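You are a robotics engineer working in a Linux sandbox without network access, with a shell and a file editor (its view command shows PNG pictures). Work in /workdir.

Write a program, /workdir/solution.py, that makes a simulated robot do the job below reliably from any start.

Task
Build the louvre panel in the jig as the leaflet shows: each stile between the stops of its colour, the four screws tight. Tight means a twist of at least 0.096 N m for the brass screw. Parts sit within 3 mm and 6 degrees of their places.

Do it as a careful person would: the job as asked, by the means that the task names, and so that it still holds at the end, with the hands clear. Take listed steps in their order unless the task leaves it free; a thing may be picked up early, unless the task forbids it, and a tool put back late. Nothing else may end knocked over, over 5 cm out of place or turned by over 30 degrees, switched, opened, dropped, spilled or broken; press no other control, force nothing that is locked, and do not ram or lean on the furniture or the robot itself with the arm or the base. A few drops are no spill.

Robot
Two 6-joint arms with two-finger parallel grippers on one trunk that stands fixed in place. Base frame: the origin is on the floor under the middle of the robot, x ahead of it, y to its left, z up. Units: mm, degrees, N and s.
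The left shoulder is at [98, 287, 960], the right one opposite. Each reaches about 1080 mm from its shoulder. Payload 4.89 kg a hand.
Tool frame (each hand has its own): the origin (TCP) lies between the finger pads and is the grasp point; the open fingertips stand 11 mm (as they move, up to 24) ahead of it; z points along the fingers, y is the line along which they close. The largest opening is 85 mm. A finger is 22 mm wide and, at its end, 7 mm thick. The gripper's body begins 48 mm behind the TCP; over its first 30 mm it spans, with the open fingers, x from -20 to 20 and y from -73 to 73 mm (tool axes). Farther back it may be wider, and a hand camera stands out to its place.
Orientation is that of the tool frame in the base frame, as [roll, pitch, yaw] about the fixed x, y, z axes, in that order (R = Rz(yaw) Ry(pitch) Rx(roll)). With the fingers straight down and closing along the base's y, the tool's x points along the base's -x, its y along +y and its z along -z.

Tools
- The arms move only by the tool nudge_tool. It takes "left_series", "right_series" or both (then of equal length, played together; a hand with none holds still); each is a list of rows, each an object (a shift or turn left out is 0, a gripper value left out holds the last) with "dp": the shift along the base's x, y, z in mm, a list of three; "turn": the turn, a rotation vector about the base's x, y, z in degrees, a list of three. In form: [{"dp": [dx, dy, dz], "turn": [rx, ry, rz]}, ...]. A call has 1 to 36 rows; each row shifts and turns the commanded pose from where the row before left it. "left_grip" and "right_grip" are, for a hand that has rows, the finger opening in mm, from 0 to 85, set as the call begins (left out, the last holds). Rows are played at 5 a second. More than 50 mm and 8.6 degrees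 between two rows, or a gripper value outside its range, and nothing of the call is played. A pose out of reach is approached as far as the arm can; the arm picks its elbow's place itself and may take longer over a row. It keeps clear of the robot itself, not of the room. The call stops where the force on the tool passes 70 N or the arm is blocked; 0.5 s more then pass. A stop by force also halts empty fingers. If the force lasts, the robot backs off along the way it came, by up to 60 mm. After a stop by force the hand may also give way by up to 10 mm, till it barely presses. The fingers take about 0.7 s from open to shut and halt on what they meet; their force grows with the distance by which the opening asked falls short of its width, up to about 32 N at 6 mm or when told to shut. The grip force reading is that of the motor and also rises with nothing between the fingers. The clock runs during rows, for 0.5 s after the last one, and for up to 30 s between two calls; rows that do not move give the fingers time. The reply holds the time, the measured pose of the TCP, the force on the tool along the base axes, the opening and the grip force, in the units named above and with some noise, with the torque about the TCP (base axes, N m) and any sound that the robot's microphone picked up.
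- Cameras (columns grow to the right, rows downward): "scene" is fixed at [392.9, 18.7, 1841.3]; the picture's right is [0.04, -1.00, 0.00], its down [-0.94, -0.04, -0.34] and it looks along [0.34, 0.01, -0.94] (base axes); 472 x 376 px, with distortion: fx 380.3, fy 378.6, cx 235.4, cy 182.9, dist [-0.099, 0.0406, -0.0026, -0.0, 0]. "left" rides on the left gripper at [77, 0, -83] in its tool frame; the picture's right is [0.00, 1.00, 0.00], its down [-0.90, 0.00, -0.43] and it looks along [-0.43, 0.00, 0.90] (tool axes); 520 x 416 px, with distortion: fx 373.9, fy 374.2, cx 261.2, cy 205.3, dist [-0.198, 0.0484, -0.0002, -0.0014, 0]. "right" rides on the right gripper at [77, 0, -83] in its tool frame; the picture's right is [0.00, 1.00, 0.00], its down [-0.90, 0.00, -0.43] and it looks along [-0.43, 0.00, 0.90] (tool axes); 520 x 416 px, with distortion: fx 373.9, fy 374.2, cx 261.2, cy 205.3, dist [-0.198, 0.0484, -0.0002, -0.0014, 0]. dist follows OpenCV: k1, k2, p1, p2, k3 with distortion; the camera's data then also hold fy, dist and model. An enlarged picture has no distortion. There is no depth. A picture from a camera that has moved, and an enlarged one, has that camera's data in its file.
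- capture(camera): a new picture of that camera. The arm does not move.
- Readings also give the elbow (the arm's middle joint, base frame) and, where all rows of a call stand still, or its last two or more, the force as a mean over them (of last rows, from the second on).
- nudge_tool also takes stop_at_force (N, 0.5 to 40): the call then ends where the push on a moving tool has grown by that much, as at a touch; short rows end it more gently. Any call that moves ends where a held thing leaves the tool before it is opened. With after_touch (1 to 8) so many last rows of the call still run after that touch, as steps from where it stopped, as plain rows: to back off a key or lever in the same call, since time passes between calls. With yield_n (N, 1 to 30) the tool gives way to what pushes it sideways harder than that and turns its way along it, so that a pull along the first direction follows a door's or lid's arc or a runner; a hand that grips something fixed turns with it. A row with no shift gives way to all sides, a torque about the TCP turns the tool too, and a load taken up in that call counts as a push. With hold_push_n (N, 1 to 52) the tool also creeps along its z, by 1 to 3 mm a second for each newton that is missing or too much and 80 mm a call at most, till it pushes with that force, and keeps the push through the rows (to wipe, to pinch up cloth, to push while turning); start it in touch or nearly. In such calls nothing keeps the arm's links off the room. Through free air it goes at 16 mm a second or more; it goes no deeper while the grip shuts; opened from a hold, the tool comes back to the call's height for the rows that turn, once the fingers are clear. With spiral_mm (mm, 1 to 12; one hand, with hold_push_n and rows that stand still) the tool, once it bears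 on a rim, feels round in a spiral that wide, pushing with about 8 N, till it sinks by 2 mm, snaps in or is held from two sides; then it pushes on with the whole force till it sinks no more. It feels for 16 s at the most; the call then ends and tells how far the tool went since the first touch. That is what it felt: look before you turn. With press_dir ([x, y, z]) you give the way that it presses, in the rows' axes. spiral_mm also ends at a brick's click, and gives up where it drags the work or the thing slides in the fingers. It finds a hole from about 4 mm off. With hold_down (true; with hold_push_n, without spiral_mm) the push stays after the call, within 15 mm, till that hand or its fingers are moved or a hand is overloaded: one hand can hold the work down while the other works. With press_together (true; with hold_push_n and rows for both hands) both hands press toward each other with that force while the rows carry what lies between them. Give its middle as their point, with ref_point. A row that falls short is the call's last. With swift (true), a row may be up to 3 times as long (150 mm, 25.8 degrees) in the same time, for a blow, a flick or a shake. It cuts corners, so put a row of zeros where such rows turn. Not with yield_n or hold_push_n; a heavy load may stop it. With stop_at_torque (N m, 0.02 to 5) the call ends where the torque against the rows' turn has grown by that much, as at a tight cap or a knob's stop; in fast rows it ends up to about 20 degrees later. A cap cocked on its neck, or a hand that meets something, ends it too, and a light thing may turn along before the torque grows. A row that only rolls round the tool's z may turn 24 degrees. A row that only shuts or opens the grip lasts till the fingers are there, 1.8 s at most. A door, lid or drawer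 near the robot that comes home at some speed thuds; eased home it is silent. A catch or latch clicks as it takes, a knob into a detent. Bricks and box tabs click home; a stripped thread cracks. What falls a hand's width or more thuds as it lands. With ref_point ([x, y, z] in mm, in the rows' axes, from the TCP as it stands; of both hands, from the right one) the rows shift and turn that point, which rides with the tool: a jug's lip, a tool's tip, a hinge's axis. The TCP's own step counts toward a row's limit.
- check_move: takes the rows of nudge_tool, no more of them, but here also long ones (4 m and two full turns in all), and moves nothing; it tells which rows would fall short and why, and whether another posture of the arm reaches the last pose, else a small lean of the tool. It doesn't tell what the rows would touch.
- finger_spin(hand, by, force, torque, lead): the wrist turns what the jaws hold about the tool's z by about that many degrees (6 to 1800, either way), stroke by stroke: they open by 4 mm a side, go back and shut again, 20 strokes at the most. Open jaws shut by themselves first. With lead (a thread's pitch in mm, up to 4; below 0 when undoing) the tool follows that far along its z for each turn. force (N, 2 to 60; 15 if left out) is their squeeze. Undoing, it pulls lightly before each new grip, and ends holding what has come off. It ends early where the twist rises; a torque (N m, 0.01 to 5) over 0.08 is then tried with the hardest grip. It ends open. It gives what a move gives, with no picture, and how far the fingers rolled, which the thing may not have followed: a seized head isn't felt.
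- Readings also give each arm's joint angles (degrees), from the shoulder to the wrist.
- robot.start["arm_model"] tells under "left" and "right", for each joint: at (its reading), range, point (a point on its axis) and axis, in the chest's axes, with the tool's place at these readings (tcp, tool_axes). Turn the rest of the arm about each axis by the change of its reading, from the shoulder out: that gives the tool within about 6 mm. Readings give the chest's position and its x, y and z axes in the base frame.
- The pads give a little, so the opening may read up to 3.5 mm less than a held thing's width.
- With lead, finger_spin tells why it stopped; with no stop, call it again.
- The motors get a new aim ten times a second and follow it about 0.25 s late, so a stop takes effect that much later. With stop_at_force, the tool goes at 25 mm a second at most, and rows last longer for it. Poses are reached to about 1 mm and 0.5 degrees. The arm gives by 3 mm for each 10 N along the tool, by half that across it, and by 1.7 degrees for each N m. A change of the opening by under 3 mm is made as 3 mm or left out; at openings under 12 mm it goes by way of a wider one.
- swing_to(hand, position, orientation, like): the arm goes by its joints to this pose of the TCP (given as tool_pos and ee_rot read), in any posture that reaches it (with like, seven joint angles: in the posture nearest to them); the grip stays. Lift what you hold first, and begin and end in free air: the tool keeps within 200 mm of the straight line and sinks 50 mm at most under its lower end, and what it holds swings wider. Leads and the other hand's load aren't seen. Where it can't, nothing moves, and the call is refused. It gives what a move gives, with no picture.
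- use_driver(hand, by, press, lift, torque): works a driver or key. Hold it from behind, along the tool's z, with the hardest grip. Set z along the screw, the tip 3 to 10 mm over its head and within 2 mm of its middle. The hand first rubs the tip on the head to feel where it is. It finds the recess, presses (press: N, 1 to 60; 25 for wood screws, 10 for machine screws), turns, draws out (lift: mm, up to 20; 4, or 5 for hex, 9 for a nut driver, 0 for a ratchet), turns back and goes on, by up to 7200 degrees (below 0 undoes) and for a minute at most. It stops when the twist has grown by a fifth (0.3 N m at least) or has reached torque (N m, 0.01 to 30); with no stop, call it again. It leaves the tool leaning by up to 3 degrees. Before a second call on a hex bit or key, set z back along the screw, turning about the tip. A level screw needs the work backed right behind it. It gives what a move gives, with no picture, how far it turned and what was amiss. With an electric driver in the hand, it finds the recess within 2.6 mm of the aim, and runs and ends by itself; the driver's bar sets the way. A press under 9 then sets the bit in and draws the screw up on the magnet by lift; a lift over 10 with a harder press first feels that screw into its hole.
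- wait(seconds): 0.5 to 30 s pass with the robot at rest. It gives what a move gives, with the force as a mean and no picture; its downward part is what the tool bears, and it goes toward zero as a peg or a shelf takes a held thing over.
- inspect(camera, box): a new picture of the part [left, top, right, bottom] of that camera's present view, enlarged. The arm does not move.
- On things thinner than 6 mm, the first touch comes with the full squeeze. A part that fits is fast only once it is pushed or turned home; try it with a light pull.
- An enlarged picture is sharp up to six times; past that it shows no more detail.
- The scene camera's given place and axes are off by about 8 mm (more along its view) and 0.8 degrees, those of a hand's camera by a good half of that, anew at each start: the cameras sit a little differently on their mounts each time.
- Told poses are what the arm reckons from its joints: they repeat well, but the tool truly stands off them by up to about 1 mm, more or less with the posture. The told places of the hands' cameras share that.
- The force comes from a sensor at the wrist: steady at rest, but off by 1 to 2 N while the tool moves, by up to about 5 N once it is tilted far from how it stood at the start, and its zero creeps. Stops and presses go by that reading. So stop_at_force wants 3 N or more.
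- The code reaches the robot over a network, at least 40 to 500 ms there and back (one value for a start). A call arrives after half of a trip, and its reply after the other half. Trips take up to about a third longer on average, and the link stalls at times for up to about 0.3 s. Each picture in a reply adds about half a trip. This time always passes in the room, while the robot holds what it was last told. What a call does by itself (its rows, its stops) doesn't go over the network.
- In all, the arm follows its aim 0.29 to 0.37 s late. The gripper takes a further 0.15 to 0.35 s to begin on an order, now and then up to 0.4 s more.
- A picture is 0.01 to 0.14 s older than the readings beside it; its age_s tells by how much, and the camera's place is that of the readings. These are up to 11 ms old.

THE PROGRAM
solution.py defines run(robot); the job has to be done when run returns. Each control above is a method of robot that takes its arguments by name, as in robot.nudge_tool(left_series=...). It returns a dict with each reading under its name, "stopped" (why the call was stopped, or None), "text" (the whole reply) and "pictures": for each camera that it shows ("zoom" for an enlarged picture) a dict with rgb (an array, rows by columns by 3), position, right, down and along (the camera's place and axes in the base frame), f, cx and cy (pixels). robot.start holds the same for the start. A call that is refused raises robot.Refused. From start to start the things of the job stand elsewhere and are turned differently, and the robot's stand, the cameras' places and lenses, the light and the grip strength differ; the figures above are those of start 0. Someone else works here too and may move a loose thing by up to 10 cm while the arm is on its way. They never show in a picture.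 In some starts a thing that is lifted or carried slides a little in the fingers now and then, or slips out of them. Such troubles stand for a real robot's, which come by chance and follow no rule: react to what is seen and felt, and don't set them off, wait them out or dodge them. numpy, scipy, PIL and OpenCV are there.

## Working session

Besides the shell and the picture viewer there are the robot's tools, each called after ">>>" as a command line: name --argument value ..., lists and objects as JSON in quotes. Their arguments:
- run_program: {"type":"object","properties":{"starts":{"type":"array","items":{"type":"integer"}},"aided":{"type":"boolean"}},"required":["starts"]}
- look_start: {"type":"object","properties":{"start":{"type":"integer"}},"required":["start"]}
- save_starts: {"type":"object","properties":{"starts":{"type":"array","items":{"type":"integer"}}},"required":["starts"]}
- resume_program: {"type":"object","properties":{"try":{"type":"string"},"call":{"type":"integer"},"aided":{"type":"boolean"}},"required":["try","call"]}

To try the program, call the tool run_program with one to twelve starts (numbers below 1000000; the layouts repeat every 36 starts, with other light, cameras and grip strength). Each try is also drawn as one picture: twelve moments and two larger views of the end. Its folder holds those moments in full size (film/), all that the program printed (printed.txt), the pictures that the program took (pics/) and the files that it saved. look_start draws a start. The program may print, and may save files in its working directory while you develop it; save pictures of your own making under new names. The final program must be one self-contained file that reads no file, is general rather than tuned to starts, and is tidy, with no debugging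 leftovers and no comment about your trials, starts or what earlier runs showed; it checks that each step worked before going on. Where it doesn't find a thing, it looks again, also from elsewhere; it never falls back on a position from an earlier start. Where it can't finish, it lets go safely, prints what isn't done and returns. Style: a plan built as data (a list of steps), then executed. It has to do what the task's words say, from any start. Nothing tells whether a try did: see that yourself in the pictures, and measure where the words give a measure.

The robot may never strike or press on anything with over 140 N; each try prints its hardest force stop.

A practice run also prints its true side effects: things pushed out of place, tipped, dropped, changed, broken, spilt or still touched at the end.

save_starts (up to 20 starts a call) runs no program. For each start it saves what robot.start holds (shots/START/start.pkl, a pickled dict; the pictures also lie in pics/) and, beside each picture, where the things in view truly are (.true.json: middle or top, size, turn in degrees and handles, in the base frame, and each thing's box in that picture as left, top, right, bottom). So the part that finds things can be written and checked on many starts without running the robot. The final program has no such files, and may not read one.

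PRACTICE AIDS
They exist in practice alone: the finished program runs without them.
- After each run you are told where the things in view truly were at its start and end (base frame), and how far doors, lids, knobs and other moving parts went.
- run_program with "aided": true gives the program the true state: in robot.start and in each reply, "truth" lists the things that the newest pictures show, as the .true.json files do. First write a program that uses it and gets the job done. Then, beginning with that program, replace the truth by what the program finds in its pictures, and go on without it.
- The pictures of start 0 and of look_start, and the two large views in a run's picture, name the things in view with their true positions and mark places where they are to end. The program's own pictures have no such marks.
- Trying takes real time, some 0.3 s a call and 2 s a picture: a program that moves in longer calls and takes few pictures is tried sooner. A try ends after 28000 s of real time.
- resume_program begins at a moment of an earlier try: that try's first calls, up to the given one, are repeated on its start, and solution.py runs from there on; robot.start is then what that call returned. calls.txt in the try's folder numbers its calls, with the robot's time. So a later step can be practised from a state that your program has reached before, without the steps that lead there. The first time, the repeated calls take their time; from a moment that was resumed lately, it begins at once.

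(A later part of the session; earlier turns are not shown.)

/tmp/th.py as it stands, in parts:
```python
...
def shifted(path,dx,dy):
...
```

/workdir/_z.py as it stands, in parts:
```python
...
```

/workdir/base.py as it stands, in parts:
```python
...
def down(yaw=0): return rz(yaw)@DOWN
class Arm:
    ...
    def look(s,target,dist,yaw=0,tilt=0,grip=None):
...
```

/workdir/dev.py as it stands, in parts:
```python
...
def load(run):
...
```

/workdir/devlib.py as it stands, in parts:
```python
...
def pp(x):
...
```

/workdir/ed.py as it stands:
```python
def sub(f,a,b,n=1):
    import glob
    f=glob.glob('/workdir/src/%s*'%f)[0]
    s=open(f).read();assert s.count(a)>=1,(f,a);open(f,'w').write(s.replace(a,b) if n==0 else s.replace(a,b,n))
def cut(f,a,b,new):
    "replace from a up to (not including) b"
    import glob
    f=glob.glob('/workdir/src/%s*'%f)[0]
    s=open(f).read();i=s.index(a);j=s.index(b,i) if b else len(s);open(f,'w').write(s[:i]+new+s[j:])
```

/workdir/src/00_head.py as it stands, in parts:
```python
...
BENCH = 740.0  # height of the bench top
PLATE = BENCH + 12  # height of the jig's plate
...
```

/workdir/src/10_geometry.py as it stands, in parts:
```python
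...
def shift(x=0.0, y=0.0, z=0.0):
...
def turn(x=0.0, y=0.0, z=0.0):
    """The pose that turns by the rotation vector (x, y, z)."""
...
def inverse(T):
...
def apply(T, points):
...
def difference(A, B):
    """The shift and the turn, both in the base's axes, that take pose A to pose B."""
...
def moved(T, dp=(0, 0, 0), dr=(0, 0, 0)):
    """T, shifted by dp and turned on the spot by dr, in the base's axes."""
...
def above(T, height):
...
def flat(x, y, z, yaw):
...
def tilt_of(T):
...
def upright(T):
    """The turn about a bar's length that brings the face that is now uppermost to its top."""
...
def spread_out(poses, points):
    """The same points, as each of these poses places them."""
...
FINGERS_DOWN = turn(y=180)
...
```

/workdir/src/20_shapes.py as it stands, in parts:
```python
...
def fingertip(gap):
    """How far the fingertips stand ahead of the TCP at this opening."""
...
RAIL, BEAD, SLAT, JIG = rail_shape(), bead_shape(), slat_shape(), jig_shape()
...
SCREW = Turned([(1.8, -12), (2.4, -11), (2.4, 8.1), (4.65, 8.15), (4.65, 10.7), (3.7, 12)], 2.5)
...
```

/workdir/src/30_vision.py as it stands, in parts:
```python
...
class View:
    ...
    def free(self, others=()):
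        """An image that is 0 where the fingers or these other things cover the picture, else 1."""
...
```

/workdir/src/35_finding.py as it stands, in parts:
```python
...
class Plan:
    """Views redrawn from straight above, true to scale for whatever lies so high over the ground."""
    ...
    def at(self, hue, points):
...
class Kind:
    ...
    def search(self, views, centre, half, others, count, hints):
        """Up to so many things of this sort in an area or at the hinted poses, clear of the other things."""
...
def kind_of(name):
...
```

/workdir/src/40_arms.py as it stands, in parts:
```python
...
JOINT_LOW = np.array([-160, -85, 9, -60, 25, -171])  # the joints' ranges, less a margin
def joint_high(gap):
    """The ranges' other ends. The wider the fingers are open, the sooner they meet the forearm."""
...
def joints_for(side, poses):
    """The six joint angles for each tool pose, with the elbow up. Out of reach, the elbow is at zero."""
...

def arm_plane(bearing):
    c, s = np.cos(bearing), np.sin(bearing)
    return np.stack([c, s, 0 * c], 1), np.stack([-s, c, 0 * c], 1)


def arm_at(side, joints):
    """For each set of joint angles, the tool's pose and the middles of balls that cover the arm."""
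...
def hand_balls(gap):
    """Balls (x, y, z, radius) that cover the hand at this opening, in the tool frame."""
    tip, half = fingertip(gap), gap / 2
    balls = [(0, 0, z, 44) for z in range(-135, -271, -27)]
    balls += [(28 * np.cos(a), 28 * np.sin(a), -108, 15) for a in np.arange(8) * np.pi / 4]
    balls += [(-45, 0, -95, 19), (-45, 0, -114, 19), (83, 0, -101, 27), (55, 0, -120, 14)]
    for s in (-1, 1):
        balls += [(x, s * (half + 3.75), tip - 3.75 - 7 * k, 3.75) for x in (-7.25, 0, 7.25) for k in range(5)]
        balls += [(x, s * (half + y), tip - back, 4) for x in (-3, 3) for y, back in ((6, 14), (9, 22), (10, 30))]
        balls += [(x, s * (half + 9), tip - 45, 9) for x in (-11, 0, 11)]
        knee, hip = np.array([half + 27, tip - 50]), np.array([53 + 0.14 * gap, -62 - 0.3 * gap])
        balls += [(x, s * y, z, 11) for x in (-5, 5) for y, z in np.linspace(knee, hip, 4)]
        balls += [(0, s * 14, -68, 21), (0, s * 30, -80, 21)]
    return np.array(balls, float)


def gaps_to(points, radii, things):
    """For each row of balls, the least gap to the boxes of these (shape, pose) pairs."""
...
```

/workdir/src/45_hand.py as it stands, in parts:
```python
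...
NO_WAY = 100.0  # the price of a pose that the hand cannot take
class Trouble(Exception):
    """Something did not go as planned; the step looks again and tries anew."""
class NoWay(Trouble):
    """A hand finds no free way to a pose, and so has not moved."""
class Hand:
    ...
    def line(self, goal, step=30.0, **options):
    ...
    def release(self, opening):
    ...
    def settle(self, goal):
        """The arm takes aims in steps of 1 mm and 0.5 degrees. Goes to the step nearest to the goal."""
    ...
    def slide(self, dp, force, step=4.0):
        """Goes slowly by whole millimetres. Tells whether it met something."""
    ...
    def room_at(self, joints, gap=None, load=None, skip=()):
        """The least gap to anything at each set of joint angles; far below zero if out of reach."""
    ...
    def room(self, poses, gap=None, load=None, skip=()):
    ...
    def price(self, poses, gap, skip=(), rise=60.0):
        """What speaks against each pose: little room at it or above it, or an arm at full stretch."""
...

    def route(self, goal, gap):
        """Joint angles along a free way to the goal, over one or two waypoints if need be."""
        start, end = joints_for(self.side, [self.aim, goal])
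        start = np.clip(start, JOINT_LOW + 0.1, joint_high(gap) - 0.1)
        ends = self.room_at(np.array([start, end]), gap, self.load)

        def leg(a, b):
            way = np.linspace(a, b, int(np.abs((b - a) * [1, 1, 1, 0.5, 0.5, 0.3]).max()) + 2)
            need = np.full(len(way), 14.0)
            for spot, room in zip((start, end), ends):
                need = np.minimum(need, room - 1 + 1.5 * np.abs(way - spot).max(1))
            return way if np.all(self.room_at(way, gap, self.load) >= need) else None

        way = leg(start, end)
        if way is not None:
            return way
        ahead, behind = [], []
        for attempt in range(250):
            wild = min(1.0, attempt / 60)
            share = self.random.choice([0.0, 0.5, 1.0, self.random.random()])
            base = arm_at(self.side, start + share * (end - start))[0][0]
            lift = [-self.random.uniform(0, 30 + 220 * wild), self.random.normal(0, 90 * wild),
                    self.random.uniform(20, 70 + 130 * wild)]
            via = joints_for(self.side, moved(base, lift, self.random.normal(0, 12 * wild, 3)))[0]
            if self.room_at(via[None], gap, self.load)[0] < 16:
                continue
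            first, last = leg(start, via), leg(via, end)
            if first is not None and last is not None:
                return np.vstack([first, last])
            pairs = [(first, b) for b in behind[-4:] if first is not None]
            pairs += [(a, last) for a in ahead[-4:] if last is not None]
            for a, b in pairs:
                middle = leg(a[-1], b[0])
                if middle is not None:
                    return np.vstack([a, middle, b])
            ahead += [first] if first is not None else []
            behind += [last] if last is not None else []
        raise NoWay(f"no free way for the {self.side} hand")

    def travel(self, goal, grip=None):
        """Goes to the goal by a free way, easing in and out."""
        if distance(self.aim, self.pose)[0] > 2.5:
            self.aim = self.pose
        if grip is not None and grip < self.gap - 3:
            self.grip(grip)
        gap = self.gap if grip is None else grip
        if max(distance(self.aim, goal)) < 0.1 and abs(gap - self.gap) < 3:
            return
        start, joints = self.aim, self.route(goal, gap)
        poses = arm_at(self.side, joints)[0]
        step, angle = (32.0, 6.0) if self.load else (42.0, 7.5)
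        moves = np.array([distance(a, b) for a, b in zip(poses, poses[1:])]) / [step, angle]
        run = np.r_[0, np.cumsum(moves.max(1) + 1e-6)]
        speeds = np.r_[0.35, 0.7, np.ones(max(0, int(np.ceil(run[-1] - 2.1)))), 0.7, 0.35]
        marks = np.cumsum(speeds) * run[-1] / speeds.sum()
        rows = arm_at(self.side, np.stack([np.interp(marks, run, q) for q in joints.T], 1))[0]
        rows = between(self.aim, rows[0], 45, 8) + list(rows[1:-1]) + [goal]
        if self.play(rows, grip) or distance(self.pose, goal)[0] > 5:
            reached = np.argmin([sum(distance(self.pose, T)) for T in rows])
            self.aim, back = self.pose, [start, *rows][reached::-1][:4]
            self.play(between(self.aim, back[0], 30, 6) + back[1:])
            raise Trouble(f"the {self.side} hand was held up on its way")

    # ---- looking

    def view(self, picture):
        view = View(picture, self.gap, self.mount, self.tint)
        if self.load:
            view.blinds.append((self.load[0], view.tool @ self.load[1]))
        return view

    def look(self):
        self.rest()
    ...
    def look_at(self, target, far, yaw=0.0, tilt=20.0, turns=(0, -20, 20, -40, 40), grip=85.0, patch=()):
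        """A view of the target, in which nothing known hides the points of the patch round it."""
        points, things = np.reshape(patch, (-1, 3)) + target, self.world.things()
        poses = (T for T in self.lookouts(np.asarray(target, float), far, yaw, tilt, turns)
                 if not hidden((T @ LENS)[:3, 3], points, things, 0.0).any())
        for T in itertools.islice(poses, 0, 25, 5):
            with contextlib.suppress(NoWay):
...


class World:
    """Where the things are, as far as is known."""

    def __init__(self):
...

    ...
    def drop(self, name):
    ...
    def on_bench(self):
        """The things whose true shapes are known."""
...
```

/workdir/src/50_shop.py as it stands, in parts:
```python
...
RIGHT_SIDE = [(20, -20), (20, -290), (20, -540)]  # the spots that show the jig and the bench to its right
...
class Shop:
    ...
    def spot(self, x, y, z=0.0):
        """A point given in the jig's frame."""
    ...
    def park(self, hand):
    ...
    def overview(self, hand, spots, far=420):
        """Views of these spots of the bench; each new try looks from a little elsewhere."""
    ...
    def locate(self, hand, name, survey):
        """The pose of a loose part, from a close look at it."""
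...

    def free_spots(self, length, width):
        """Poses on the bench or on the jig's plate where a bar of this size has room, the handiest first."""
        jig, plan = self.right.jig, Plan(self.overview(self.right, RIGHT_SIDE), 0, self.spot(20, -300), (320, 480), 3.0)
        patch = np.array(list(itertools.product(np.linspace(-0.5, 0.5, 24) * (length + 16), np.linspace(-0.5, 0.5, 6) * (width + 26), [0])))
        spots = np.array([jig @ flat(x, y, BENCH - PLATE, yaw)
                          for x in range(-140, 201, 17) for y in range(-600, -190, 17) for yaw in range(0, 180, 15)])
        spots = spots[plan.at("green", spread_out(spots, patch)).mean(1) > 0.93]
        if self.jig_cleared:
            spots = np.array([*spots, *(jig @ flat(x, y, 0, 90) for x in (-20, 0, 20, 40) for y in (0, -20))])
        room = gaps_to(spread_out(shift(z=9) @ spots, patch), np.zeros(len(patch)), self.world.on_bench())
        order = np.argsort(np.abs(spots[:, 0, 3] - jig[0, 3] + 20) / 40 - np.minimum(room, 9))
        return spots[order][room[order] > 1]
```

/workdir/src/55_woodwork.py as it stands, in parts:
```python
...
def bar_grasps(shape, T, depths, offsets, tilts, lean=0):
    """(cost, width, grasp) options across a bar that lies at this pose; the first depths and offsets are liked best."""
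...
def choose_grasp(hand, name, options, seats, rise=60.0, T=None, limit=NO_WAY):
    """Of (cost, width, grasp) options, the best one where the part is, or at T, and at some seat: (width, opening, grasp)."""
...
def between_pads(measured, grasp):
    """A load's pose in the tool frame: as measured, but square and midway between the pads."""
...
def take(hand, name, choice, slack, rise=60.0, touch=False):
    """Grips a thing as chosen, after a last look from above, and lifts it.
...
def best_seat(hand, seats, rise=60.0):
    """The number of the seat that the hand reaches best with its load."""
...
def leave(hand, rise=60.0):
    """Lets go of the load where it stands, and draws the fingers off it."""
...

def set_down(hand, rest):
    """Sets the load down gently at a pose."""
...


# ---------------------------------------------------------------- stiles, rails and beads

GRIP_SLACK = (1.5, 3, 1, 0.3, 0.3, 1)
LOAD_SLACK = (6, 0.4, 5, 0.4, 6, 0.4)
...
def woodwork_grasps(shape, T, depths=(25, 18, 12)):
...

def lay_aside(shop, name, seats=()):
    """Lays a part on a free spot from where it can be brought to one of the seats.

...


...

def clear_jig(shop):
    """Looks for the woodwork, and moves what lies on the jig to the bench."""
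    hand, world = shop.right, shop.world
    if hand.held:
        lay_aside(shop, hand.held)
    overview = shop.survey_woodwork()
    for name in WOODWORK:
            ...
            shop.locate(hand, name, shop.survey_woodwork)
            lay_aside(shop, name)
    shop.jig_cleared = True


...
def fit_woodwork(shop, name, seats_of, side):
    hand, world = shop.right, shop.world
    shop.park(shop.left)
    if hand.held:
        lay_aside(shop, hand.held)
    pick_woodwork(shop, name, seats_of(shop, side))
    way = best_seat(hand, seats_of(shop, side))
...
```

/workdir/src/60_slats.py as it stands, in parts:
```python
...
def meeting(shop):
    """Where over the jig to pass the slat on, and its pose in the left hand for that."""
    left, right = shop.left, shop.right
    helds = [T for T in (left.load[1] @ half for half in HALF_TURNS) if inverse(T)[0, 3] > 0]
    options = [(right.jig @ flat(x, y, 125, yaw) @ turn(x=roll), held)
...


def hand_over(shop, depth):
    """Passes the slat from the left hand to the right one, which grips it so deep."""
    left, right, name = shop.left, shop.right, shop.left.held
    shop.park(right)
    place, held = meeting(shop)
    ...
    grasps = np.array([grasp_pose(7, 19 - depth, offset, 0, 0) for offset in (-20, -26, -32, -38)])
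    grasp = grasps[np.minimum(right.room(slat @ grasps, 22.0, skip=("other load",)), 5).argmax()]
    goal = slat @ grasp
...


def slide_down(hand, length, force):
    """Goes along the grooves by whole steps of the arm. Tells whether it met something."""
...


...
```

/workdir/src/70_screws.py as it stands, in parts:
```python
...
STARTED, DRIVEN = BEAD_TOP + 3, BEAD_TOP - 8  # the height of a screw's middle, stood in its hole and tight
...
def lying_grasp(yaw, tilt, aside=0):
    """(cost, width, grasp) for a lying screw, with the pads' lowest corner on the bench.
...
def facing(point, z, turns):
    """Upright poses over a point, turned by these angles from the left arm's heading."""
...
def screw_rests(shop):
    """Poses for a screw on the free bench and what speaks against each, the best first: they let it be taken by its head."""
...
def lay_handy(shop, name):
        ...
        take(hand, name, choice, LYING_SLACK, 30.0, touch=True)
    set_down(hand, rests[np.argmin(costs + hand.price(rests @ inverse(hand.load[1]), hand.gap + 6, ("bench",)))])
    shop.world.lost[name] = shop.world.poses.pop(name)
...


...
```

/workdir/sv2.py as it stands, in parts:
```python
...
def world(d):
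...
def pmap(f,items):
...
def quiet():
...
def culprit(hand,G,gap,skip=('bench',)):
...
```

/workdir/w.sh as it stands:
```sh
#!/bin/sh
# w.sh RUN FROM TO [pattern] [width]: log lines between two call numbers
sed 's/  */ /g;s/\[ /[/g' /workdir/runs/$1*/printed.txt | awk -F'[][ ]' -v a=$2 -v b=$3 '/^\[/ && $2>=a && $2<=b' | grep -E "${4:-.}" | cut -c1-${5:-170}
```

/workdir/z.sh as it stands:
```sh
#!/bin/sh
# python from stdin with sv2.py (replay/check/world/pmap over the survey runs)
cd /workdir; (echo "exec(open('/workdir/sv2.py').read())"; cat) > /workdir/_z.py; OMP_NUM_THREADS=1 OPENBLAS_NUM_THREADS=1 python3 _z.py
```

View /workdir/pics/s.png

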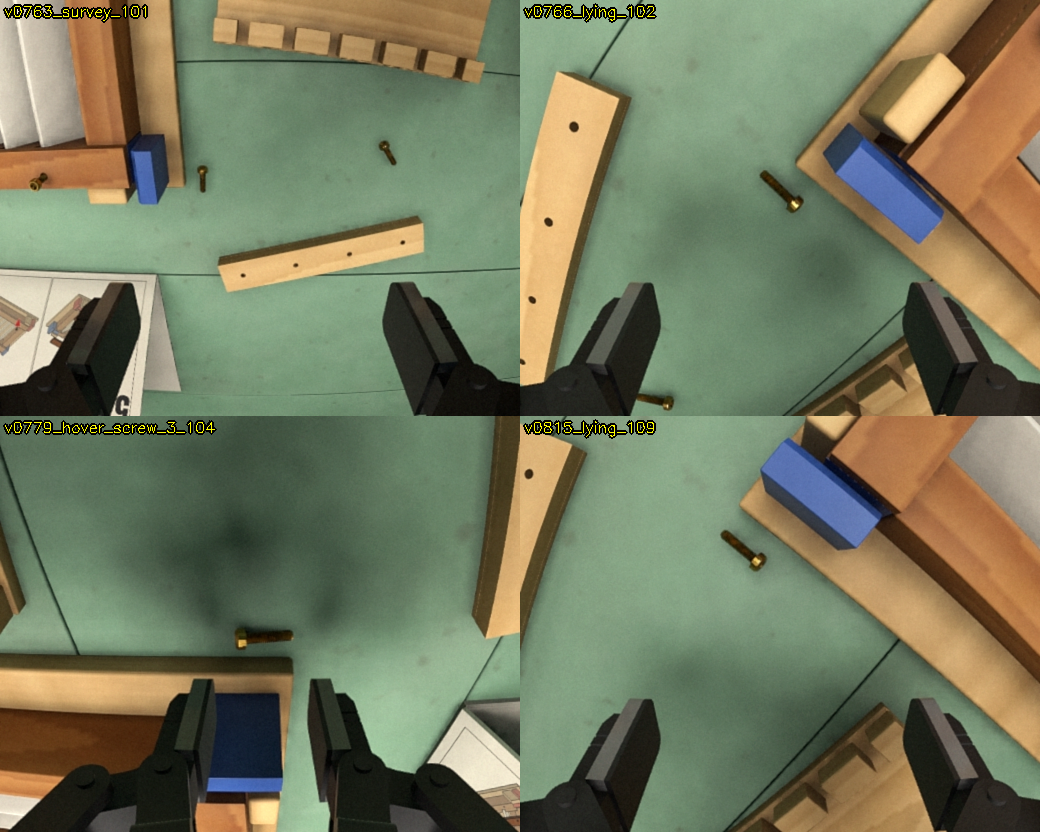

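```bash
cd /workdir && sed -n '/^\[76[89]\]\|^\[77[01]\]\|^\[78[2-4]\]/p' runs/048_start109/replies.txt | sed 's/left_//g' | cut -c1-190; ./z.sh <<'E'
shop=shifted('/workdir/runs/048_start109/ck_17.pkl',0,0);h=shop.left;W=shop.world
print(pp(h.jig),pp(shop.right.jig))
def P(p,r):
    T=shift(*p);T[:3,:3]=Rotation.from_euler('xyz',r,degrees=True).as_matrix();return T
def slab(gap):
    tip,half=fingertip(gap),gap/2
    return np.array([(x,s*(y+6*np.cos(a)),z+6*np.sin(a)) for x in(-19.5,-10,0,10,19.5) for s in(-1,1) for y,z in np.linspace((half+7.7,tip-44.5),(13.2,-77.5),30) for a in np.arange(16)*np.pi/8])
import re
for l in open('/workdir/runs/048_start109/replies.txt'):
    n=int(l[1:l.index(']')])
    if n in(770,771,784,810,811,819,820):
        g=lambda k:eval(re.search('left_'+k+r': (\[.*?\]|[\d.]+)',l).group(1))
        T=P(g('tool_pos'),g('ee_rot'));gap=g('finger_gap');b=hand_balls(gap)
        d=np.array([gaps_to(apply(T,x[None,:3])[None],x[3:],[(JIG,h.jig)])[0] for x in b])
        S=slab(gap);e=gaps_to(apply(T,S)[:,None],np.zeros(1),[(JIG,h.jig)])
        print(n,gap,d.min().round(1),b[d.argmin()],'slab',e.min().round(1),S[e.argmin()])
E
```

```text
[768] {'series': 8, 'grip': 0.0} | clock: 1493.1 ; tool_pos: [961.3, 76.5, 790.6] ; ee_rot: [-151.6, -15.6, -85.0] ; ft_force: [-2.2, 0.4, -0.9] ; torque: [-0.1, -0.26, 0.0] ; finger_gap: 0.
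[769] {'series': 6, 'stop_at_force': 5.0} | clock: 1495.1 ; tool_pos: [961.5, 76.6, 769.5] ; ee_rot: [-151.6, -15.6, -85.0] ; ft_force: [-2.2, 0.0, -0.7] ; torque: [-0.02, -0.27, 0.02] ; fin
[770] {'series': 7, 'stop_at_force': 3.0} | clock: 1497.3 ; tool_pos: [961.5, 76.3, 765.8] ; ee_rot: [-151.6, -15.6, -85.0] ; ft_force: [-2.1, 0.0, -0.2] ; torque: [-0.05, -0.26, 0.01] ; fin
[771] {'series': 26, 'stop_at_force': 8.0} | clock: 1500.2 ; tool_pos: [947.2, 80.3, 766.2] ; ee_rot: [-151.3, -15.7, -85.0] ; ft_force: [-0.9, 0.2, -0.6] ; torque: [-0.07, -0.25, 0.03] ; fi
[782] {'series': 1} | clock: 1523.7 ; tool_pos: [940.3, 80.4, 796.8] ; ee_rot: [179.9, 16.1, 89.0] ; ft_force: [-1.2, -0.5, -1.4] ; torque: [0.0, -0.15, 0.04] ; finger_gap: 34.0 ; gripper_fo
[783] {'series': 7, 'stop_at_force': 6.0} | clock: 1526.0 ; tool_pos: [940.1, 80.7, 771.9] ; ee_rot: [179.9, 16.2, 89.0] ; ft_force: [-1.0, 0.1, 0.1] ; torque: [-0.07, -0.12, 0.04] ; finger_
[784] {'series': 7, 'stop_at_force': 3.0} | clock: 1527.5 ; tool_pos: [939.9, 80.9, 771.8] ; ee_rot: [180.0, 16.2, 89.1] ; ft_force: [-1.6, 0.1, -0.3] ; torque: [-0.01, -0.18, 0.05] ; finger
<[ 828.2 -100.4  752. ] r[ 0.   0.  -0.1]> <[ 828.6 -100.8  752. ] r[ 0.   0.  -0.1]>
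770 0.0 6.9 [ 11.     9.   -20.93   9.  ] slab 6.3 [ 19.5   11.94 -16.18]
771 0.0 1.5 [ 7.25  3.75 20.32  3.75] slab 10.2 [ 19.5   11.94 -16.18]
784 34.0 2.1 [ -7.25 -20.75  19.6    3.75] slab 14.7 [-19.5  -24.7  -15.15]
810 0.0 4.6 [ 7.25  3.75 20.32  3.75] slab 4.6 [ 19.5   11.94 -16.18]
811 0.0 0.3 [ 7.25  3.75 20.32  3.75] slab 6.3 [ 19.5   11.94 -16.18]
819 0.0 2.7 [ 7.25  3.75 13.32  3.75] slab 4.6 [ 19.5   11.94 -16.18]
820 0.0 1.0 [ 7.25  3.75 20.32  3.75] slab 5.7 [ 19.5   11.94 -16.18]
```

```bash
cd /workdir && cat >> sv2.py <<'E'
import re
def P(p,r):
    T=shift(*p);T[:3,:3]=Rotation.from_euler('xyz',r,degrees=True).as_matrix();return T
def at_call(run,n,side):
    "(pose, gap) of a hand after the last nudge up to call n"
    l=[l for l in open(glob.glob('/workdir/runs/%s*'%run)[0]+'/replies.txt') if int(l[1:l.index(']')])<=n][-1]
    g=lambda k:eval(re.search(side+'_'+k+r': (\[.*?\]|[\d.]+)',l).group(1))
    return P(g('tool_pos'),g('ee_rot')),g('finger_gap')
E
./z.sh <<'E'
shop=shifted('/workdir/runs/048_start128/ck_18.pkl',0,0);h=shop.left;W=shop.world
h.pose,h.gap=at_call('048_start128',725,'left');h.aim=h.pose
h.load=SCREW,inverse(lying_grasp(0,-52)[2]);h.held='screw 4'
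print(pp(h.pose),joints_for('left',h.pose),h.room([h.pose],load=h.load),culprit(h,h.pose,h.gap,()))
place=apply(h.jig,(-95,70,44));seats=facing(place,STARTED,range(-45,46,15));k=best_seat(h,[above(s,1) for s in seats],30.);hover=above(seats[k],21)@inverse(h.load[1])
beside=moved(hover,shop.spot(-104,150,52)-place)
for G in(hover,beside):
    print(k,pp(G),joints_for('left',G),h.room([G],load=h.load),culprit(h,G,h.gap,()))
    try: print(len(h.route(G,h.gap)))
    except Trouble as t: print(t)
for z in(10,20,40,80,120): print(z,h.room([above(h.pose,z)],load=h.load),joints_for('left',above(h.pose,z)),culprit(h,above(h.pose,z),h.gap,()))
E
./w.sh 048_start128 722 726; sed -n '/^\[72[2-5]\]/p' runs/048_start128/replies.txt | sed 's/left_//g' | cut -c1-150
```

```text
<[893.1 193.9 795.8] r[ 179.2   11.8 -113.3]> [[  9.52  62.99  45.42 110.47 101.65  76.09]] [15.17] (15.1668701171875, 'bench', 'hand')
5 <[715.4 -29.3 844.1] r[180.   31.  176.2]> [[ 28.51  44.26  87.43 160.31 102.43  21.52]] [12.19] (12.194377899169922, 'bead 2', 'hand')
49
5 <[705.8  50.6 852.1] r[180.   31.  176.2]> [[ 22.5   38.19  98.22 166.06  99.5   16.18]] [22.] (22.0, 'jig', 'hand')
56
10 [25.17] [[  9.52  62.41  45.06 109.53 101.65  76.09]] (25.1668701171875, 'bench', 'hand')
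20 [35.17] [[  9.52  61.85  44.65 108.56 101.65  76.09]] (35.1668701171875, 'bench', 'hand')
40 [55.17] [[  9.52  60.81  43.68 106.55 101.65  76.09]] (55.1668701171875, 'bench', 'hand')
80 [90.44] [[  9.52  59.11  41.04 102.2  101.65  76.09]] (90.44442749023438, 'screw block', 'hand')
120 [99.] [[  9.52  57.96  37.35  97.37 101.65  76.09]] (99, '', '')
[722 1325] gripped 8.80 [0.01 1.77 0.17] [-0.41 0.26 0.03 -0.2 -0.15 0.08]
[725 1327] TROUBLE stand screw 4 in its hole no free way for the left hand None None
[722] {'series': 3, 'grip': 0.0} | clock: 1324.6 ; tool_pos: [893.2, 193.9, 766.0] ; ee_rot: [179.2, 11.8, -113.3] ; ft_force: [0.0, 1.7, 0.0] ; mean 
[723] {'series': 3} | clock: 1326.0 ; tool_pos: [893.4, 193.7, 780.9] ; ee_rot: [179.2, 11.8, -113.3] ; ft_force: [-0.2, 1.6, -0.8] ; torque: [-0.19, 
[724] {'series': 1} | clock: 1326.9 ; tool_pos: [893.1, 193.9, 795.8] ; ee_rot: [179.2, 11.8, -113.3] ; ft_force: [-0.4, 1.8, -0.5] ; torque: [-0.23, 
```

```bash
cd /workdir && cat > /tmp/c128.py <<'E'
shop=shifted('/workdir/runs/048_start128/ck_18.pkl',0,0);h=shop.left;W=shop.world
h.pose,h.gap=at_call('048_start128',725,'left');h.aim=h.pose
h.load=SCREW,inverse(P([-21.5,0,11.3],[0,85,0]));h.held='screw 4'
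rests,costs=screw_rests(shop);c=costs+h.price(rests@inverse(h.load[1]),h.gap+6,('bench',))
for k in np.argsort(c)[:4]:
    G=above(rests[k]@inverse(h.load[1]),60)
    print(c[k].round(1),pp(G),joints_for('left',G),h.room([G],load=h.load),culprit(h,G,h.gap,()))
    t0=time.time()
    try: print(len(h.route(G,h.gap)),time.time()-t0)
    except Trouble as t: print(t)
E
./z.sh < /tmp/c128.py
```

```text
12.3 <[885.1 321.1 826.1] r[180.  12.  75.]> [[  -5.76   56.98   51.03  103.7    78.79 -111.18]] [10.9] (10.8978271484375, 'driver', 'hand')
no free way for the left hand
20.8 <[883.  186.8 826.1] r[180.  12. -60.]> [[  9.43  67.79  28.71  88.81  99.24 130.05]] [58.49] (58.49446105957031, 'screw block', 'hand')
18 0.016191482543945312
20.8 <[879.9 183.7 826.1] r[180.  12. -30.]> [[  8.3   71.2   20.95  80.97  94.41 158.73]] [56.33] (56.326934814453125, 'comb', 'hand')
26 0.019962072372436523
20.8 <[889.5 187.7 826.1] r[ 180.   12. -105.]> [[ 10.05  61.68  43.18 105.91 101.95  84.94]] [59.28] (59.28360366821289, 'screw block', 'hand')
4 0.00919485092163086
```

```bash
cd /workdir && cp -r src /workdir/src_048 && python3 - <<'E'
from ed import *
cut('45','    def route(self, goal, gap):','    def travel(self, goal, grip=None):','''    def route(self, goal, gap):
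        """Joint angles along a free way to the goal. If need be, trees of waypoints grow from both ends until they meet."""
        start, end = joints_for(self.side, [self.aim, goal])
        start = np.clip(start, JOINT_LOW + 0.1, joint_high(gap) - 0.1)
        ends = self.room_at(np.array([start, end]), gap, self.load)

        def straight(a, b):
            return np.linspace(a, b, int(sweep_of(b - a)) + 2)

        def advance(a, b):
            """The last free spot on the straight way from a to b; b itself if all of it is free."""
            way = straight(a, b)
            need = np.min([room - 1 + 1.5 * sweep_of(way - spot) for spot, room in zip((start, end), ends)], 0)
            blocked = self.room_at(way, gap, self.load) < np.minimum(need, 14.0)
            return way[max(blocked.argmax() - 2, 0)] if blocked.any() else b

        def shortened(stops):
            skip = next((k for k in range(len(stops) - 1, 1, -1) if advance(stops[0], stops[k]) is stops[k]), 1)
            way = straight(stops[0], stops[skip])
            return way if skip == len(stops) - 1 else np.vstack([way, shortened(stops[skip:])])

        if advance(start, end) is end:
            return straight(start, end)
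        trees = [[start]], [[end]]
        for attempt in range(300 if ends[1] > -3 else 0):
            wild = min(1.0, attempt / 60)
            share = self.random.choice([0.0, 0.5, 1.0, self.random.random()])
            base = arm_at(self.side, start + share * (end - start))[0][0]
            lift = [-self.random.uniform(0, 30 + 220 * wild), self.random.normal(0, 90 * wild),
                    self.random.uniform(20, 70 + 130 * wild)]
            via = joints_for(self.side, moved(base, lift, self.random.normal(0, 12 * wild, 3)))[0]
            for tree in trees:
                branch = min(tree, key=lambda stops: sweep_of(via - stops[-1]) + 4 * len(stops))
                tree.append([*branch, advance(branch[-1], via)])
            ahead, behind = trees[0][-1], trees[1][-1][::-1]
            if advance(ahead[-1], behind[0]) is behind[0]:
                return shortened(ahead + behind)
        raise NoWay(f"no free way for the {self.side} hand")

''')
sub('40','''def arm_plane(bearing):''','''def sweep_of(change):
    """A measure of how far these changes of the joint angles move the hand."""
    return np.abs(change * [1, 1, 1, 0.5, 0.5, 0.3]).max(-1)


def arm_plane(bearing):''')
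sub('40','''        balls += [(x, s * (half + 9), tip - 45, 9) for x in (-11, 0, 11)]
''','''        balls += [(x, s * (half + y), tip - 1.5, 1.5) for x in (-9.7, 9.7) for y in (1.3, 5.7)]
        balls += [(0, s * (half + 9), tip - 45, 9)]
        balls += [(x, s * y, z, 8) for x in (-13, 13) for y, z in np.linspace((half + 8, tip - 44.5), (13 + gap / 12, -68), 5)]
''')
E
./z.sh < /tmp/c128.py; time ./z.sh < sim_b.py | cut -c1-150 | grep -v TAKEN
```

```text
12.3 <[885.1 321.1 826.1] r[180.  12.  75.]> [[  -5.76   56.98   51.03  103.7    78.79 -111.18]] [10.9] (10.8978271484375, 'driver', 'hand')
no free way for the left hand
20.8 <[893.4 185.5 826.1] r[ 180.   12. -135.]> [[  9.55  58.6   50.89 116.52  99.75  53.95]] [54.5] (54.50166320800781, 'hand driver', 'arm')
8 0.013030052185058594
20.8 <[881.2 185.5 826.1] r[180.  12. -45.]> [[  8.91  69.75  24.24  84.24  97.03 144.52]] [55.98] (55.983795166015625, 'comb', 'hand')
23 0.0219268798828125
20.8 <[879.9 183.7 826.1] r[180.  12. -30.]> [[  8.3   71.2   20.95  80.97  94.41 158.73]] [55.06] (55.060401916503906, 'comb', 'hand')
26 0.022500276565551758
57 [976.0, 384.0] -92 ((10.2), 9.0, 19.0) ([40, 220], -150) ((0.0), 9.0, 19.0) ([60, 250], -120) ((0.5), 9.0, 19.0) ([40, 190], 60) ((0.0), 9.0, 19.0)
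69 [1021.0, 277.0] -63 ((10.2), 24.0, 34.0) ([19, 430], -45) ((2.2), 9.0, 19.0) ([39, 190], 75) ((3.2), 9.0, 19.0) ([139, 310], -120) ((5.3), 9.0, 19.
real	1m48.533s
user	3m26.105s
sys	0m2.108s
```

```bash
cd /workdir && (head -4 /tmp/c128.py; cat <<'E'
G=above(rests[np.argmin(c)]@inverse(h.load[1]),60)
for d in [(0,0,0),(0,-10,0),(0,-30,0),(0,-60,0),(10,0,0),(-10,0,0),(0,0,20),(0,0,50),(0,0,100),(0,-20,30),(0,-40,60),(0,-80,100)]:
    T=moved(G,d);print(d,h.room([T],load=h.load),culprit(h,T,h.gap,()),joints_for('left',T))
print(h.room([h.pose],load=h.load),pp(shop.right.pose))
E
) | ./z.sh
```

```text
(0, 0, 0) [10.9] (10.8978271484375, 'driver', 'hand') [[  -5.76   56.98   51.03  103.7    78.79 -111.18]]
(0, -10, 0) [8.86] (8.859790802001953, 'driver', 'hand') [[  -5.07   57.1    50.83  103.76   78.74 -110.48]]
(0, -30, 0) [12.82] (12.815387725830078, 'driver', 'hand') [[  -3.69   57.4    50.31  103.81   78.64 -109.08]]
(0, -60, 0) [32.45] (32.44940185546875, 'driver', 'hand') [[  -1.63   58.01   49.23  103.76   78.51 -106.98]]
(10, 0, 0) [19.02] (19.02185821533203, 'driver', 'hand') [[  -5.69   58.7    47.66  102.06   78.78 -111.11]]
(-10, 0, 0) [1.65] (1.6493797302246094, 'driver', 'hand') [[  -5.83   55.35   54.2   105.23   78.79 -111.25]]
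(0, 0, 20) [10.92] (10.915214538574219, 'driver', 'hand') [[  -5.76   55.96   49.95  101.6    78.79 -111.18]]
(0, 0, 50) [10.94] (10.941886901855469, 'driver', 'hand') [[  -5.76   54.64   47.96   98.29   78.79 -111.18]]
(0, 0, 100) [21.63] (21.6343994140625, 'wall', 'arm') [[  -5.76   53.07   43.51   92.27   78.79 -111.18]]
(0, -20, 30) [9.48] (9.483451843261719, 'driver', 'hand') [[  -4.38   55.76   48.9   100.62   78.69 -109.78]]
(0, -40, 60) [17.9] (17.900535583496094, 'driver', 'hand') [[  -3.     54.9    46.12   97.26   78.6  -108.38]]
(0, -80, 100) [59.71] (59.71399688720703, 'driver', 'hand') [[  -0.26   54.82   40.5    92.12   78.43 -105.58]]
[29.28] <[ 520.  -399.5 1080.1] r[-179.6    0.2 -180. ]>
```

```bash
cd /workdir && python3 - <<'E'
from ed import *
# route margin + slow in narrow places + reach_any
sub('45','''        def advance(a, b):
            """The last free spot on the straight way from a to b; b itself if all of it is free."""''','''        def advance(a, b):
            """The last spot that keeps the margin on the straight way from a to b; b itself if all of them do."""''')
sub('45','np.minimum(need, 14.0)','np.minimum(need, margin)')
sub('45','''        ends = self.room_at(np.array([start, end]), gap, self.load)

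        def straight''','''        ends, margin = self.room_at(np.array([start, end]), gap, self.load), 14.0

        def straight''')
sub('45','''            wild = min(1.0, attempt / 60)
''','''            wild, margin = min(1.0, attempt / 60), 14.0 if attempt < 120 else 8.0
''')
sub('45','''        run = np.r_[0, np.cumsum(moves.max(1) + 1e-6)]
''','''        narrow = self.room_at(joints[1:], gap, self.load) < 13
        run = np.r_[0, np.cumsum(moves.max(1) * (1 + narrow) + 1e-6)]
''')
sub('45','''    # ---- looking
''','''    def travel_to_any(self, goals, grip=None):
        """Goes to the first of these poses that a free way leads to."""
        for goal in goals:
            with contextlib.suppress(NoWay):
                return self.travel(goal, grip)
        raise NoWay(f"the {self.side} hand finds no place to go to")

    # ---- looking
''')
cut('45','''        for T in itertools.islice(poses, 0, 25, 5):''','''

class World:''','''        self.travel_to_any(itertools.islice(poses, 0, 25, 5), None if self.load else grip)
        return self.look()
''')
cut('50','    def free_spots(self, length, width):',None,'''    def free_spots(self, length, width):
        """Poses where a bar of this size has room, the handiest first: on the jig's plate, else on the bench."""
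        jig = self.right.jig
        patch = np.array([*itertools.product(np.linspace(-0.5, 0.5, 24) * (length + 16), np.linspace(-0.5, 0.5, 6) * (width + 26), [0])])

        def roomy(spots):
            room = gaps_to(spread_out(shift(z=9) @ spots, patch), np.zeros(len(patch)), self.world.on_bench())
            order = np.argsort(np.abs(spots[:, 0, 3] - jig[0, 3] + 10) / 40 - np.minimum(room, 9))
            return spots[order][room[order] > 1]

        spots = roomy(np.array([jig @ flat(x, y, 0, 90) for x in (0, -20, 20, 40) for y in (0, -20)]))
        if self.jig_cleared and len(spots):
            return spots
        plan = Plan(self.overview(self.right, RIGHT_SIDE), 0, self.spot(20, -300), (320, 480), 3.0)
        spots = np.array([jig @ flat(x, y, BENCH - PLATE, yaw)
                          for x in range(-140, 201, 17) for y in range(-600, -190, 17) for yaw in range(0, 180, 15)])
        return roomy(spots[plan.at("green", spread_out(spots, patch)).mean(1) > 0.93])
''') if False else None
E
cat ed.py; sed -n 136,150p src/20_shapes.py
```

```text
def sub(f,a,b,n=1):
    import glob
    f=glob.glob('/workdir/src/%s*'%f)[0]
    s=open(f).read();assert s.count(a)>=1,(f,a);open(f,'w').write(s.replace(a,b) if n==0 else s.replace(a,b,n))
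def cut(f,a,b,new):
    "replace from a up to (not including) b"
    import glob
    f=glob.glob('/workdir/src/%s*'%f)[0]
    s=open(f).read();i=s.index(a);j=s.index(b,i) if b else len(s);open(f,'w').write(s[:i]+new+s[j:])
def rail_shape():
    body = around(149, 30, 36)
    edges = [((-74.5, y, z), (74.5, y, z)) for y in (-15, 15) for z in (-18, 18)]
    boxes = [body]
    for s in (-1, 1):
        x, end = 74.5 * s, 84.5 * s
        boxes.append([(x, end), (-5.8, 5.8), (-14, 18)])
        edges += loop([(end, -5.8, -14), (end, 5.8, -14), (end, 5.8, 18), (end, -5.8, 18)])
        edges += [((x, -15, -18), (x, 15, -18))]
        for t in (-1, 1):
            edges += [((x, 5.8 * t, 18), (x, 15 * t, 18)), ((x, 15 * t, -18), (x, 15 * t, 18))]
            edges += [((x, 5.8 * t, z), (end, 5.8 * t, z)) for z in (-14, 18)]
    return Shape(edges, boxes)
```

```bash
cd /workdir && python3 - <<'E'
from ed import *
cut('50','    def free_spots(self, length, width):',None,'''    def free_spots(self, length, width):
        """Poses where a bar of this size has room, the handiest first: on the jig's plate, else on the bench."""
        jig = self.right.jig
        patch = np.array([*itertools.product(np.linspace(-0.5, 0.5, 24) * (length + 16), np.linspace(-0.5, 0.5, 6) * (width + 26), [0])])

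        def roomy(spots):
            room = gaps_to(spread_out(shift(z=9) @ spots, patch), np.zeros(len(patch)), self.world.on_bench())
            order = np.argsort(np.abs(spots[:, 0, 3] - jig[0, 3] + 10) / 40 - np.minimum(room, 9))
            return spots[order][room[order] > 1]

        spots = roomy(np.array([jig @ flat(x, y, 0, 90) for x in (0, -20, 20, 40) for y in (0, -20)]))
        if self.jig_cleared and len(spots):
            return spots
        plan = Plan(self.overview(self.right, RIGHT_SIDE), 0, self.spot(20, -300), (320, 480), 3.0)
        spots = np.array([jig @ flat(x, y, BENCH - PLATE, yaw)
                          for x in range(-140, 201, 17) for y in range(-600, -190, 17) for yaw in range(0, 180, 15)])
        return roomy(spots[plan.at("green", spread_out(spots, patch)).mean(1) > 0.93])
''')
cut('55','def set_down(hand, rest):','''# ---------------------------------------------------------------- stiles''','''def set_down(hand, rests):
    """Sets the load down gently at the first of these poses that it can be brought to."""
    hand.travel_to_any(shift(z=60) @ np.array(rests[:6]) @ inverse(hand.load[1]))
    if not hand.slide((0, 0, -52), 4.0):
        hand.slide((0, 0, -14), 3.0, 1.0)
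    note("set down", hand.held, hand.force, hand.pose @ hand.load[1])  # dev
    leave(hand)


def pass_on(giver, width, grasp):
    """The other hand takes the giver's load with this grasp, and the giver draws back."""
    taker, (shape, held) = giver.other, giver.load
    T = giver.pose @ held
    goal = T @ grasp
    taker.travel(goal @ shift(z=-36), width + 15)
    taker.settle(goal @ shift(z=-36))
    if not taker.slide(goal[:3, 3] - taker.pose[:3, 3], 4.0):
        taker.settle(goal)
        taker.grip(0)
    note("taken over", taker.gap, taker.force, taker.torque, np.r_[difference(goal, taker.pose)])  # dev
    if abs(taker.gap - width) > 3:
        taker.grip(width + 15)
        taker.line(taker.aim @ shift(z=-36))
        raise Trouble(f"the {taker.side} hand did not get the {giver.held}")
    taker.held, taker.load = giver.held, (shape, between_pads(inverse(taker.pose) @ T, grasp))
    giver.release(round(giver.gap) + 15)
    giver.line(giver.aim @ shift(z=-60), 20)


''')
cut('55','def lay_aside(shop, name, seats=()):','def clear_jig(shop):','''def rests_for(shop, shape, T):
    """Poses on free spots for a bar, with the face up that is uppermost at this pose."""
    R = upright(T)
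    length, width, height = np.abs(shape.size @ R[:3, :3])
    rests = [spot @ flat(0, 0, height / 2, yaw) @ inverse(R) for spot in shop.free_spots(length, width) for yaw in (0, 180)]
    if not rests:
        raise Trouble("there is no room to lay the part down")
    return np.array(rests)


def lay_aside(shop, hand, name, seats=()):
    """Lays a part on a free spot, if possible on one from where it can be brought to one of the seats."""
    shape = kind_of(name).shape
    T = FINGERS_DOWN @ hand.load[1] if hand.held else shop.world.poses[name]
    rests = rests_for(shop, shape, T)
    if not hand.held:
        take(hand, name, choose_grasp(hand, name, woodwork_grasps(shape, T, (18, 12)), ()), GRIP_SLACK)
    prices = hand.price(rests @ inverse(hand.load[1]), hand.gap + 6) + np.linspace(0, 3, len(rests))
    rests = rests[np.argsort(prices)[:np.sum(prices < NO_WAY)]]
    if len(seats):
        options = woodwork_grasps(shape, np.eye(4), (18,))
        tried = rests[::max(1, len(rests) // 60)][:40]
        rests = [*itertools.islice((T for T in tried if choose_grasp(hand, name, options, seats, T=T)), 3), *rests]
    set_down(hand, rests)


def turn_over(shop, name):
    """Gives a bar that lies on its side or its back a quarter turn: the left hand takes it by its other faces and lays it down."""
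    left, right, world, shape = shop.left, shop.right, shop.world, kind_of(name).shape
    R = upright(world.poses[name])
    options = bar_grasps(shape, world.poses[name], (18, 12), (-25, 25, -35, 35, -15, 15), range(-40, 41, 8))
    take(right, name, choose_grasp(right, name, options, ()), GRIP_SLACK)
    pinch = apply(inverse(right.load[1]), (0, 0, 15))[0]
    width = abs(shape.size @ R[:3, 2])
    options = [(right.jig @ flat(-20, 0, 90, yaw) @ inverse(R @ turn(x=roll / 2)), top, grasp)
               for roll in (-90, 90) for top in [inverse(R @ turn(x=roll))] if top[2, 2] > -0.5 for yaw in range(0, 360, 15)
               for _, _, grasp in bar_grasps(shape, top, (18,), [pinch - 60 * np.sign(pinch)], (0,))]
    places, tops, grasps = (np.array(part) for part in zip(*options))
    costs = right.price(places @ inverse(right.load[1]), 70.0) + left.price(places @ grasps, 70.0) + np.abs(places[:, 1, 0])
    costs += np.min([left.price(right.jig @ flat(0, 0, 18, yaw) @ tops @ grasps, width + 6) for yaw in (-90, 90)], 0)
    note("TURN", costs.min(), places[costs.argmin()], grasps[costs.argmin()])  # dev
    right.travel(places[costs.argmin()] @ inverse(right.load[1]))
    check_load(right, right.look(), LOAD_SLACK)
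    pass_on(right, width, grasps[costs.argmin()])
    shop.park(right)
    lay_aside(shop, left, name)
    world.lost[name] = world.poses[name]
    shop.park(left)
    world.drop(name)


def pick_woodwork(shop, name, seats):
    hand = shop.right
    for _ in range(5):
        T = shop.locate(hand, name, shop.survey_woodwork)
        if upright(T)[2, 2] < 0.5:
            turn_over(shop, name)
            continue
        choice = choose_grasp(hand, name, woodwork_grasps(kind_of(name).shape, T), seats)
        if choice is not None:
            return take(hand, name, choice, GRIP_SLACK)
        lay_aside(shop, hand, name, seats)
    raise Trouble(f"the {name} does not come to lie where it can be taken")


''')
sub('55','''    if hand.held:
        lay_aside(shop, hand.held)
    overview''','''    if hand.held:
        lay_aside(shop, hand, hand.held)
    overview''')
sub('55','''            lay_aside(shop, name)
    shop.jig_cleared''','''            lay_aside(shop, hand, name)
    shop.jig_cleared''')
sub('55','''    shop.park(shop.left)
    if hand.held:
        lay_aside(shop, hand.held)
    pick_woodwork''','''    for holder in (hand, shop.left):
        if holder.held:
            shop.park(holder.other)
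            lay_aside(shop, holder, name, seats_of(shop, side) if holder is hand else ())
    shop.park(shop.left)
    pick_woodwork''')
cut('60','''    grasp = grasps[np.minimum(right.room''','def slide_down','''    pass_on(left, 7.0, grasps[np.minimum(right.room(slat @ grasps, 22.0, skip=("other load",)), 5).argmax()])


''')
sub('60','''    left, right, name = shop.left, shop.right, shop.left.held
    shop.park(right)''','''    left, right = shop.left, shop.right
    shop.park(right)''')
sub('70','''rests[np.argmin(costs + hand.price(rests @ inverse(hand.load[1]), hand.gap + 6, ("bench",)))])''','''rests[np.argsort(costs + hand.price(rests @ inverse(hand.load[1]), hand.gap + 6, ("bench",)))])''')
E
cat > sim_t.py <<'E'
def sim(a):
    run,ck,name,roll,yaw,xy=a
    quiet();shop=shifted('/workdir/runs/048_start%d/ck_%02d.pkl'%(run,ck),0,0);W=shop.world;log=[]
    global note,check_load
    note=lambda *a:log.append((a[0],round(float(a[1]),1),pp(a[2]))) if a[0]=='TURN' else None
    check_load=lambda *a:None
    W.refit=lambda *a:True
    for h in(shop.left,shop.right):
        h.look=lambda:None;h.rest=lambda *a:None;h.force=np.zeros(3)
        def grip(o,h=h): h.gap=(h.gap-(15 if h is shop.left else 10)) if o==0 else o
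        h.grip=grip
    shop.park(shop.left)
    W.poses[name]=shop.right.jig@flat(*xy,18 if roll==180 else 15,yaw)@turn(x=roll)
    _p=pass_on
    def spy(g,w,gr):
        G=g.pose@g.load[1]@gr;log.append((g.other.room([G],w+15,skip=('other load',)).round(1),joints_for('right',g.pose).round(),joints_for('left',G).round()));_p(g,w,gr)
    globals()['pass_on']=spy
    try: turn_over(shop,name);log.append(round(tilt_of(W.lost[name])))
    except Trouble as t: log.append(str(t))
    globals()['pass_on']=_p
    return a,log
for a,l in pmap(sim,[(r,ck,n,roll,yaw,(0,0)) for r in(130,133) for ck,n in((4,'blue stile'),(6,'rail 2')) for roll,yaw in((90,90),(-90,90),(180,-90))]): print(*a[:5],*l)
E
./z.sh < sim_t.py | sed 's/array//g;s/  */ /g' | cut -c1-220
```

```text
multiprocessing.pool.RemoteTraceback: 
"""
Traceback (most recent call last):
  File "/workdir/_z.py", line 4, in sim
    quiet();shop=shifted('/workdir/runs/048_start%d/ck_%02d.pkl'%(run,ck),0,0);W=shop.world;log=[]
                 ~~~~~~~^^^^^^^^^^^^^^^^^^^^^^^^^^^^^^^^^^^^^^^^^^^^^^^^^^^^^^
  File "<string>", line 14, in shifted
  File "<string>", line 44, in restore
FileNotFoundError: [Errno 2] No such file or directory: '/workdir/runs/048_start130/ck_04.pkl'
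"""

The above exception was the direct cause of the following exception:

Traceback (most recent call last):
  File "/workdir/_z.py", line 23, in <module>
    for a,l in pmap(sim,[(r,ck,n,roll,yaw,(0,0)) for r in(130,133) for ck,n in((4,'blue stile'),(6,'rail 2')) for roll,yaw in((90,90),(-90,90),(180,-90))]): print(*a[:5],*l)
               ~~~~^^^^^^^^^^^^^^^^^^^^^^^^^^^^^^^^^^^^^^^^^^^^^^^^^^^^^^^^^^^^^^^^^^^^^^^^^^^^^^^^^^^^^^^^^^^^^^^^^^^^^^^^^^^^^^^^^^^^^^^^^^^^^^^^^^^^^^^^
  File "<string>", line 41, in pmap
FileNotFoundError: [Errno 2] No such file or directory: '/workdir/runs/048_start130/ck_04.pkl'
```

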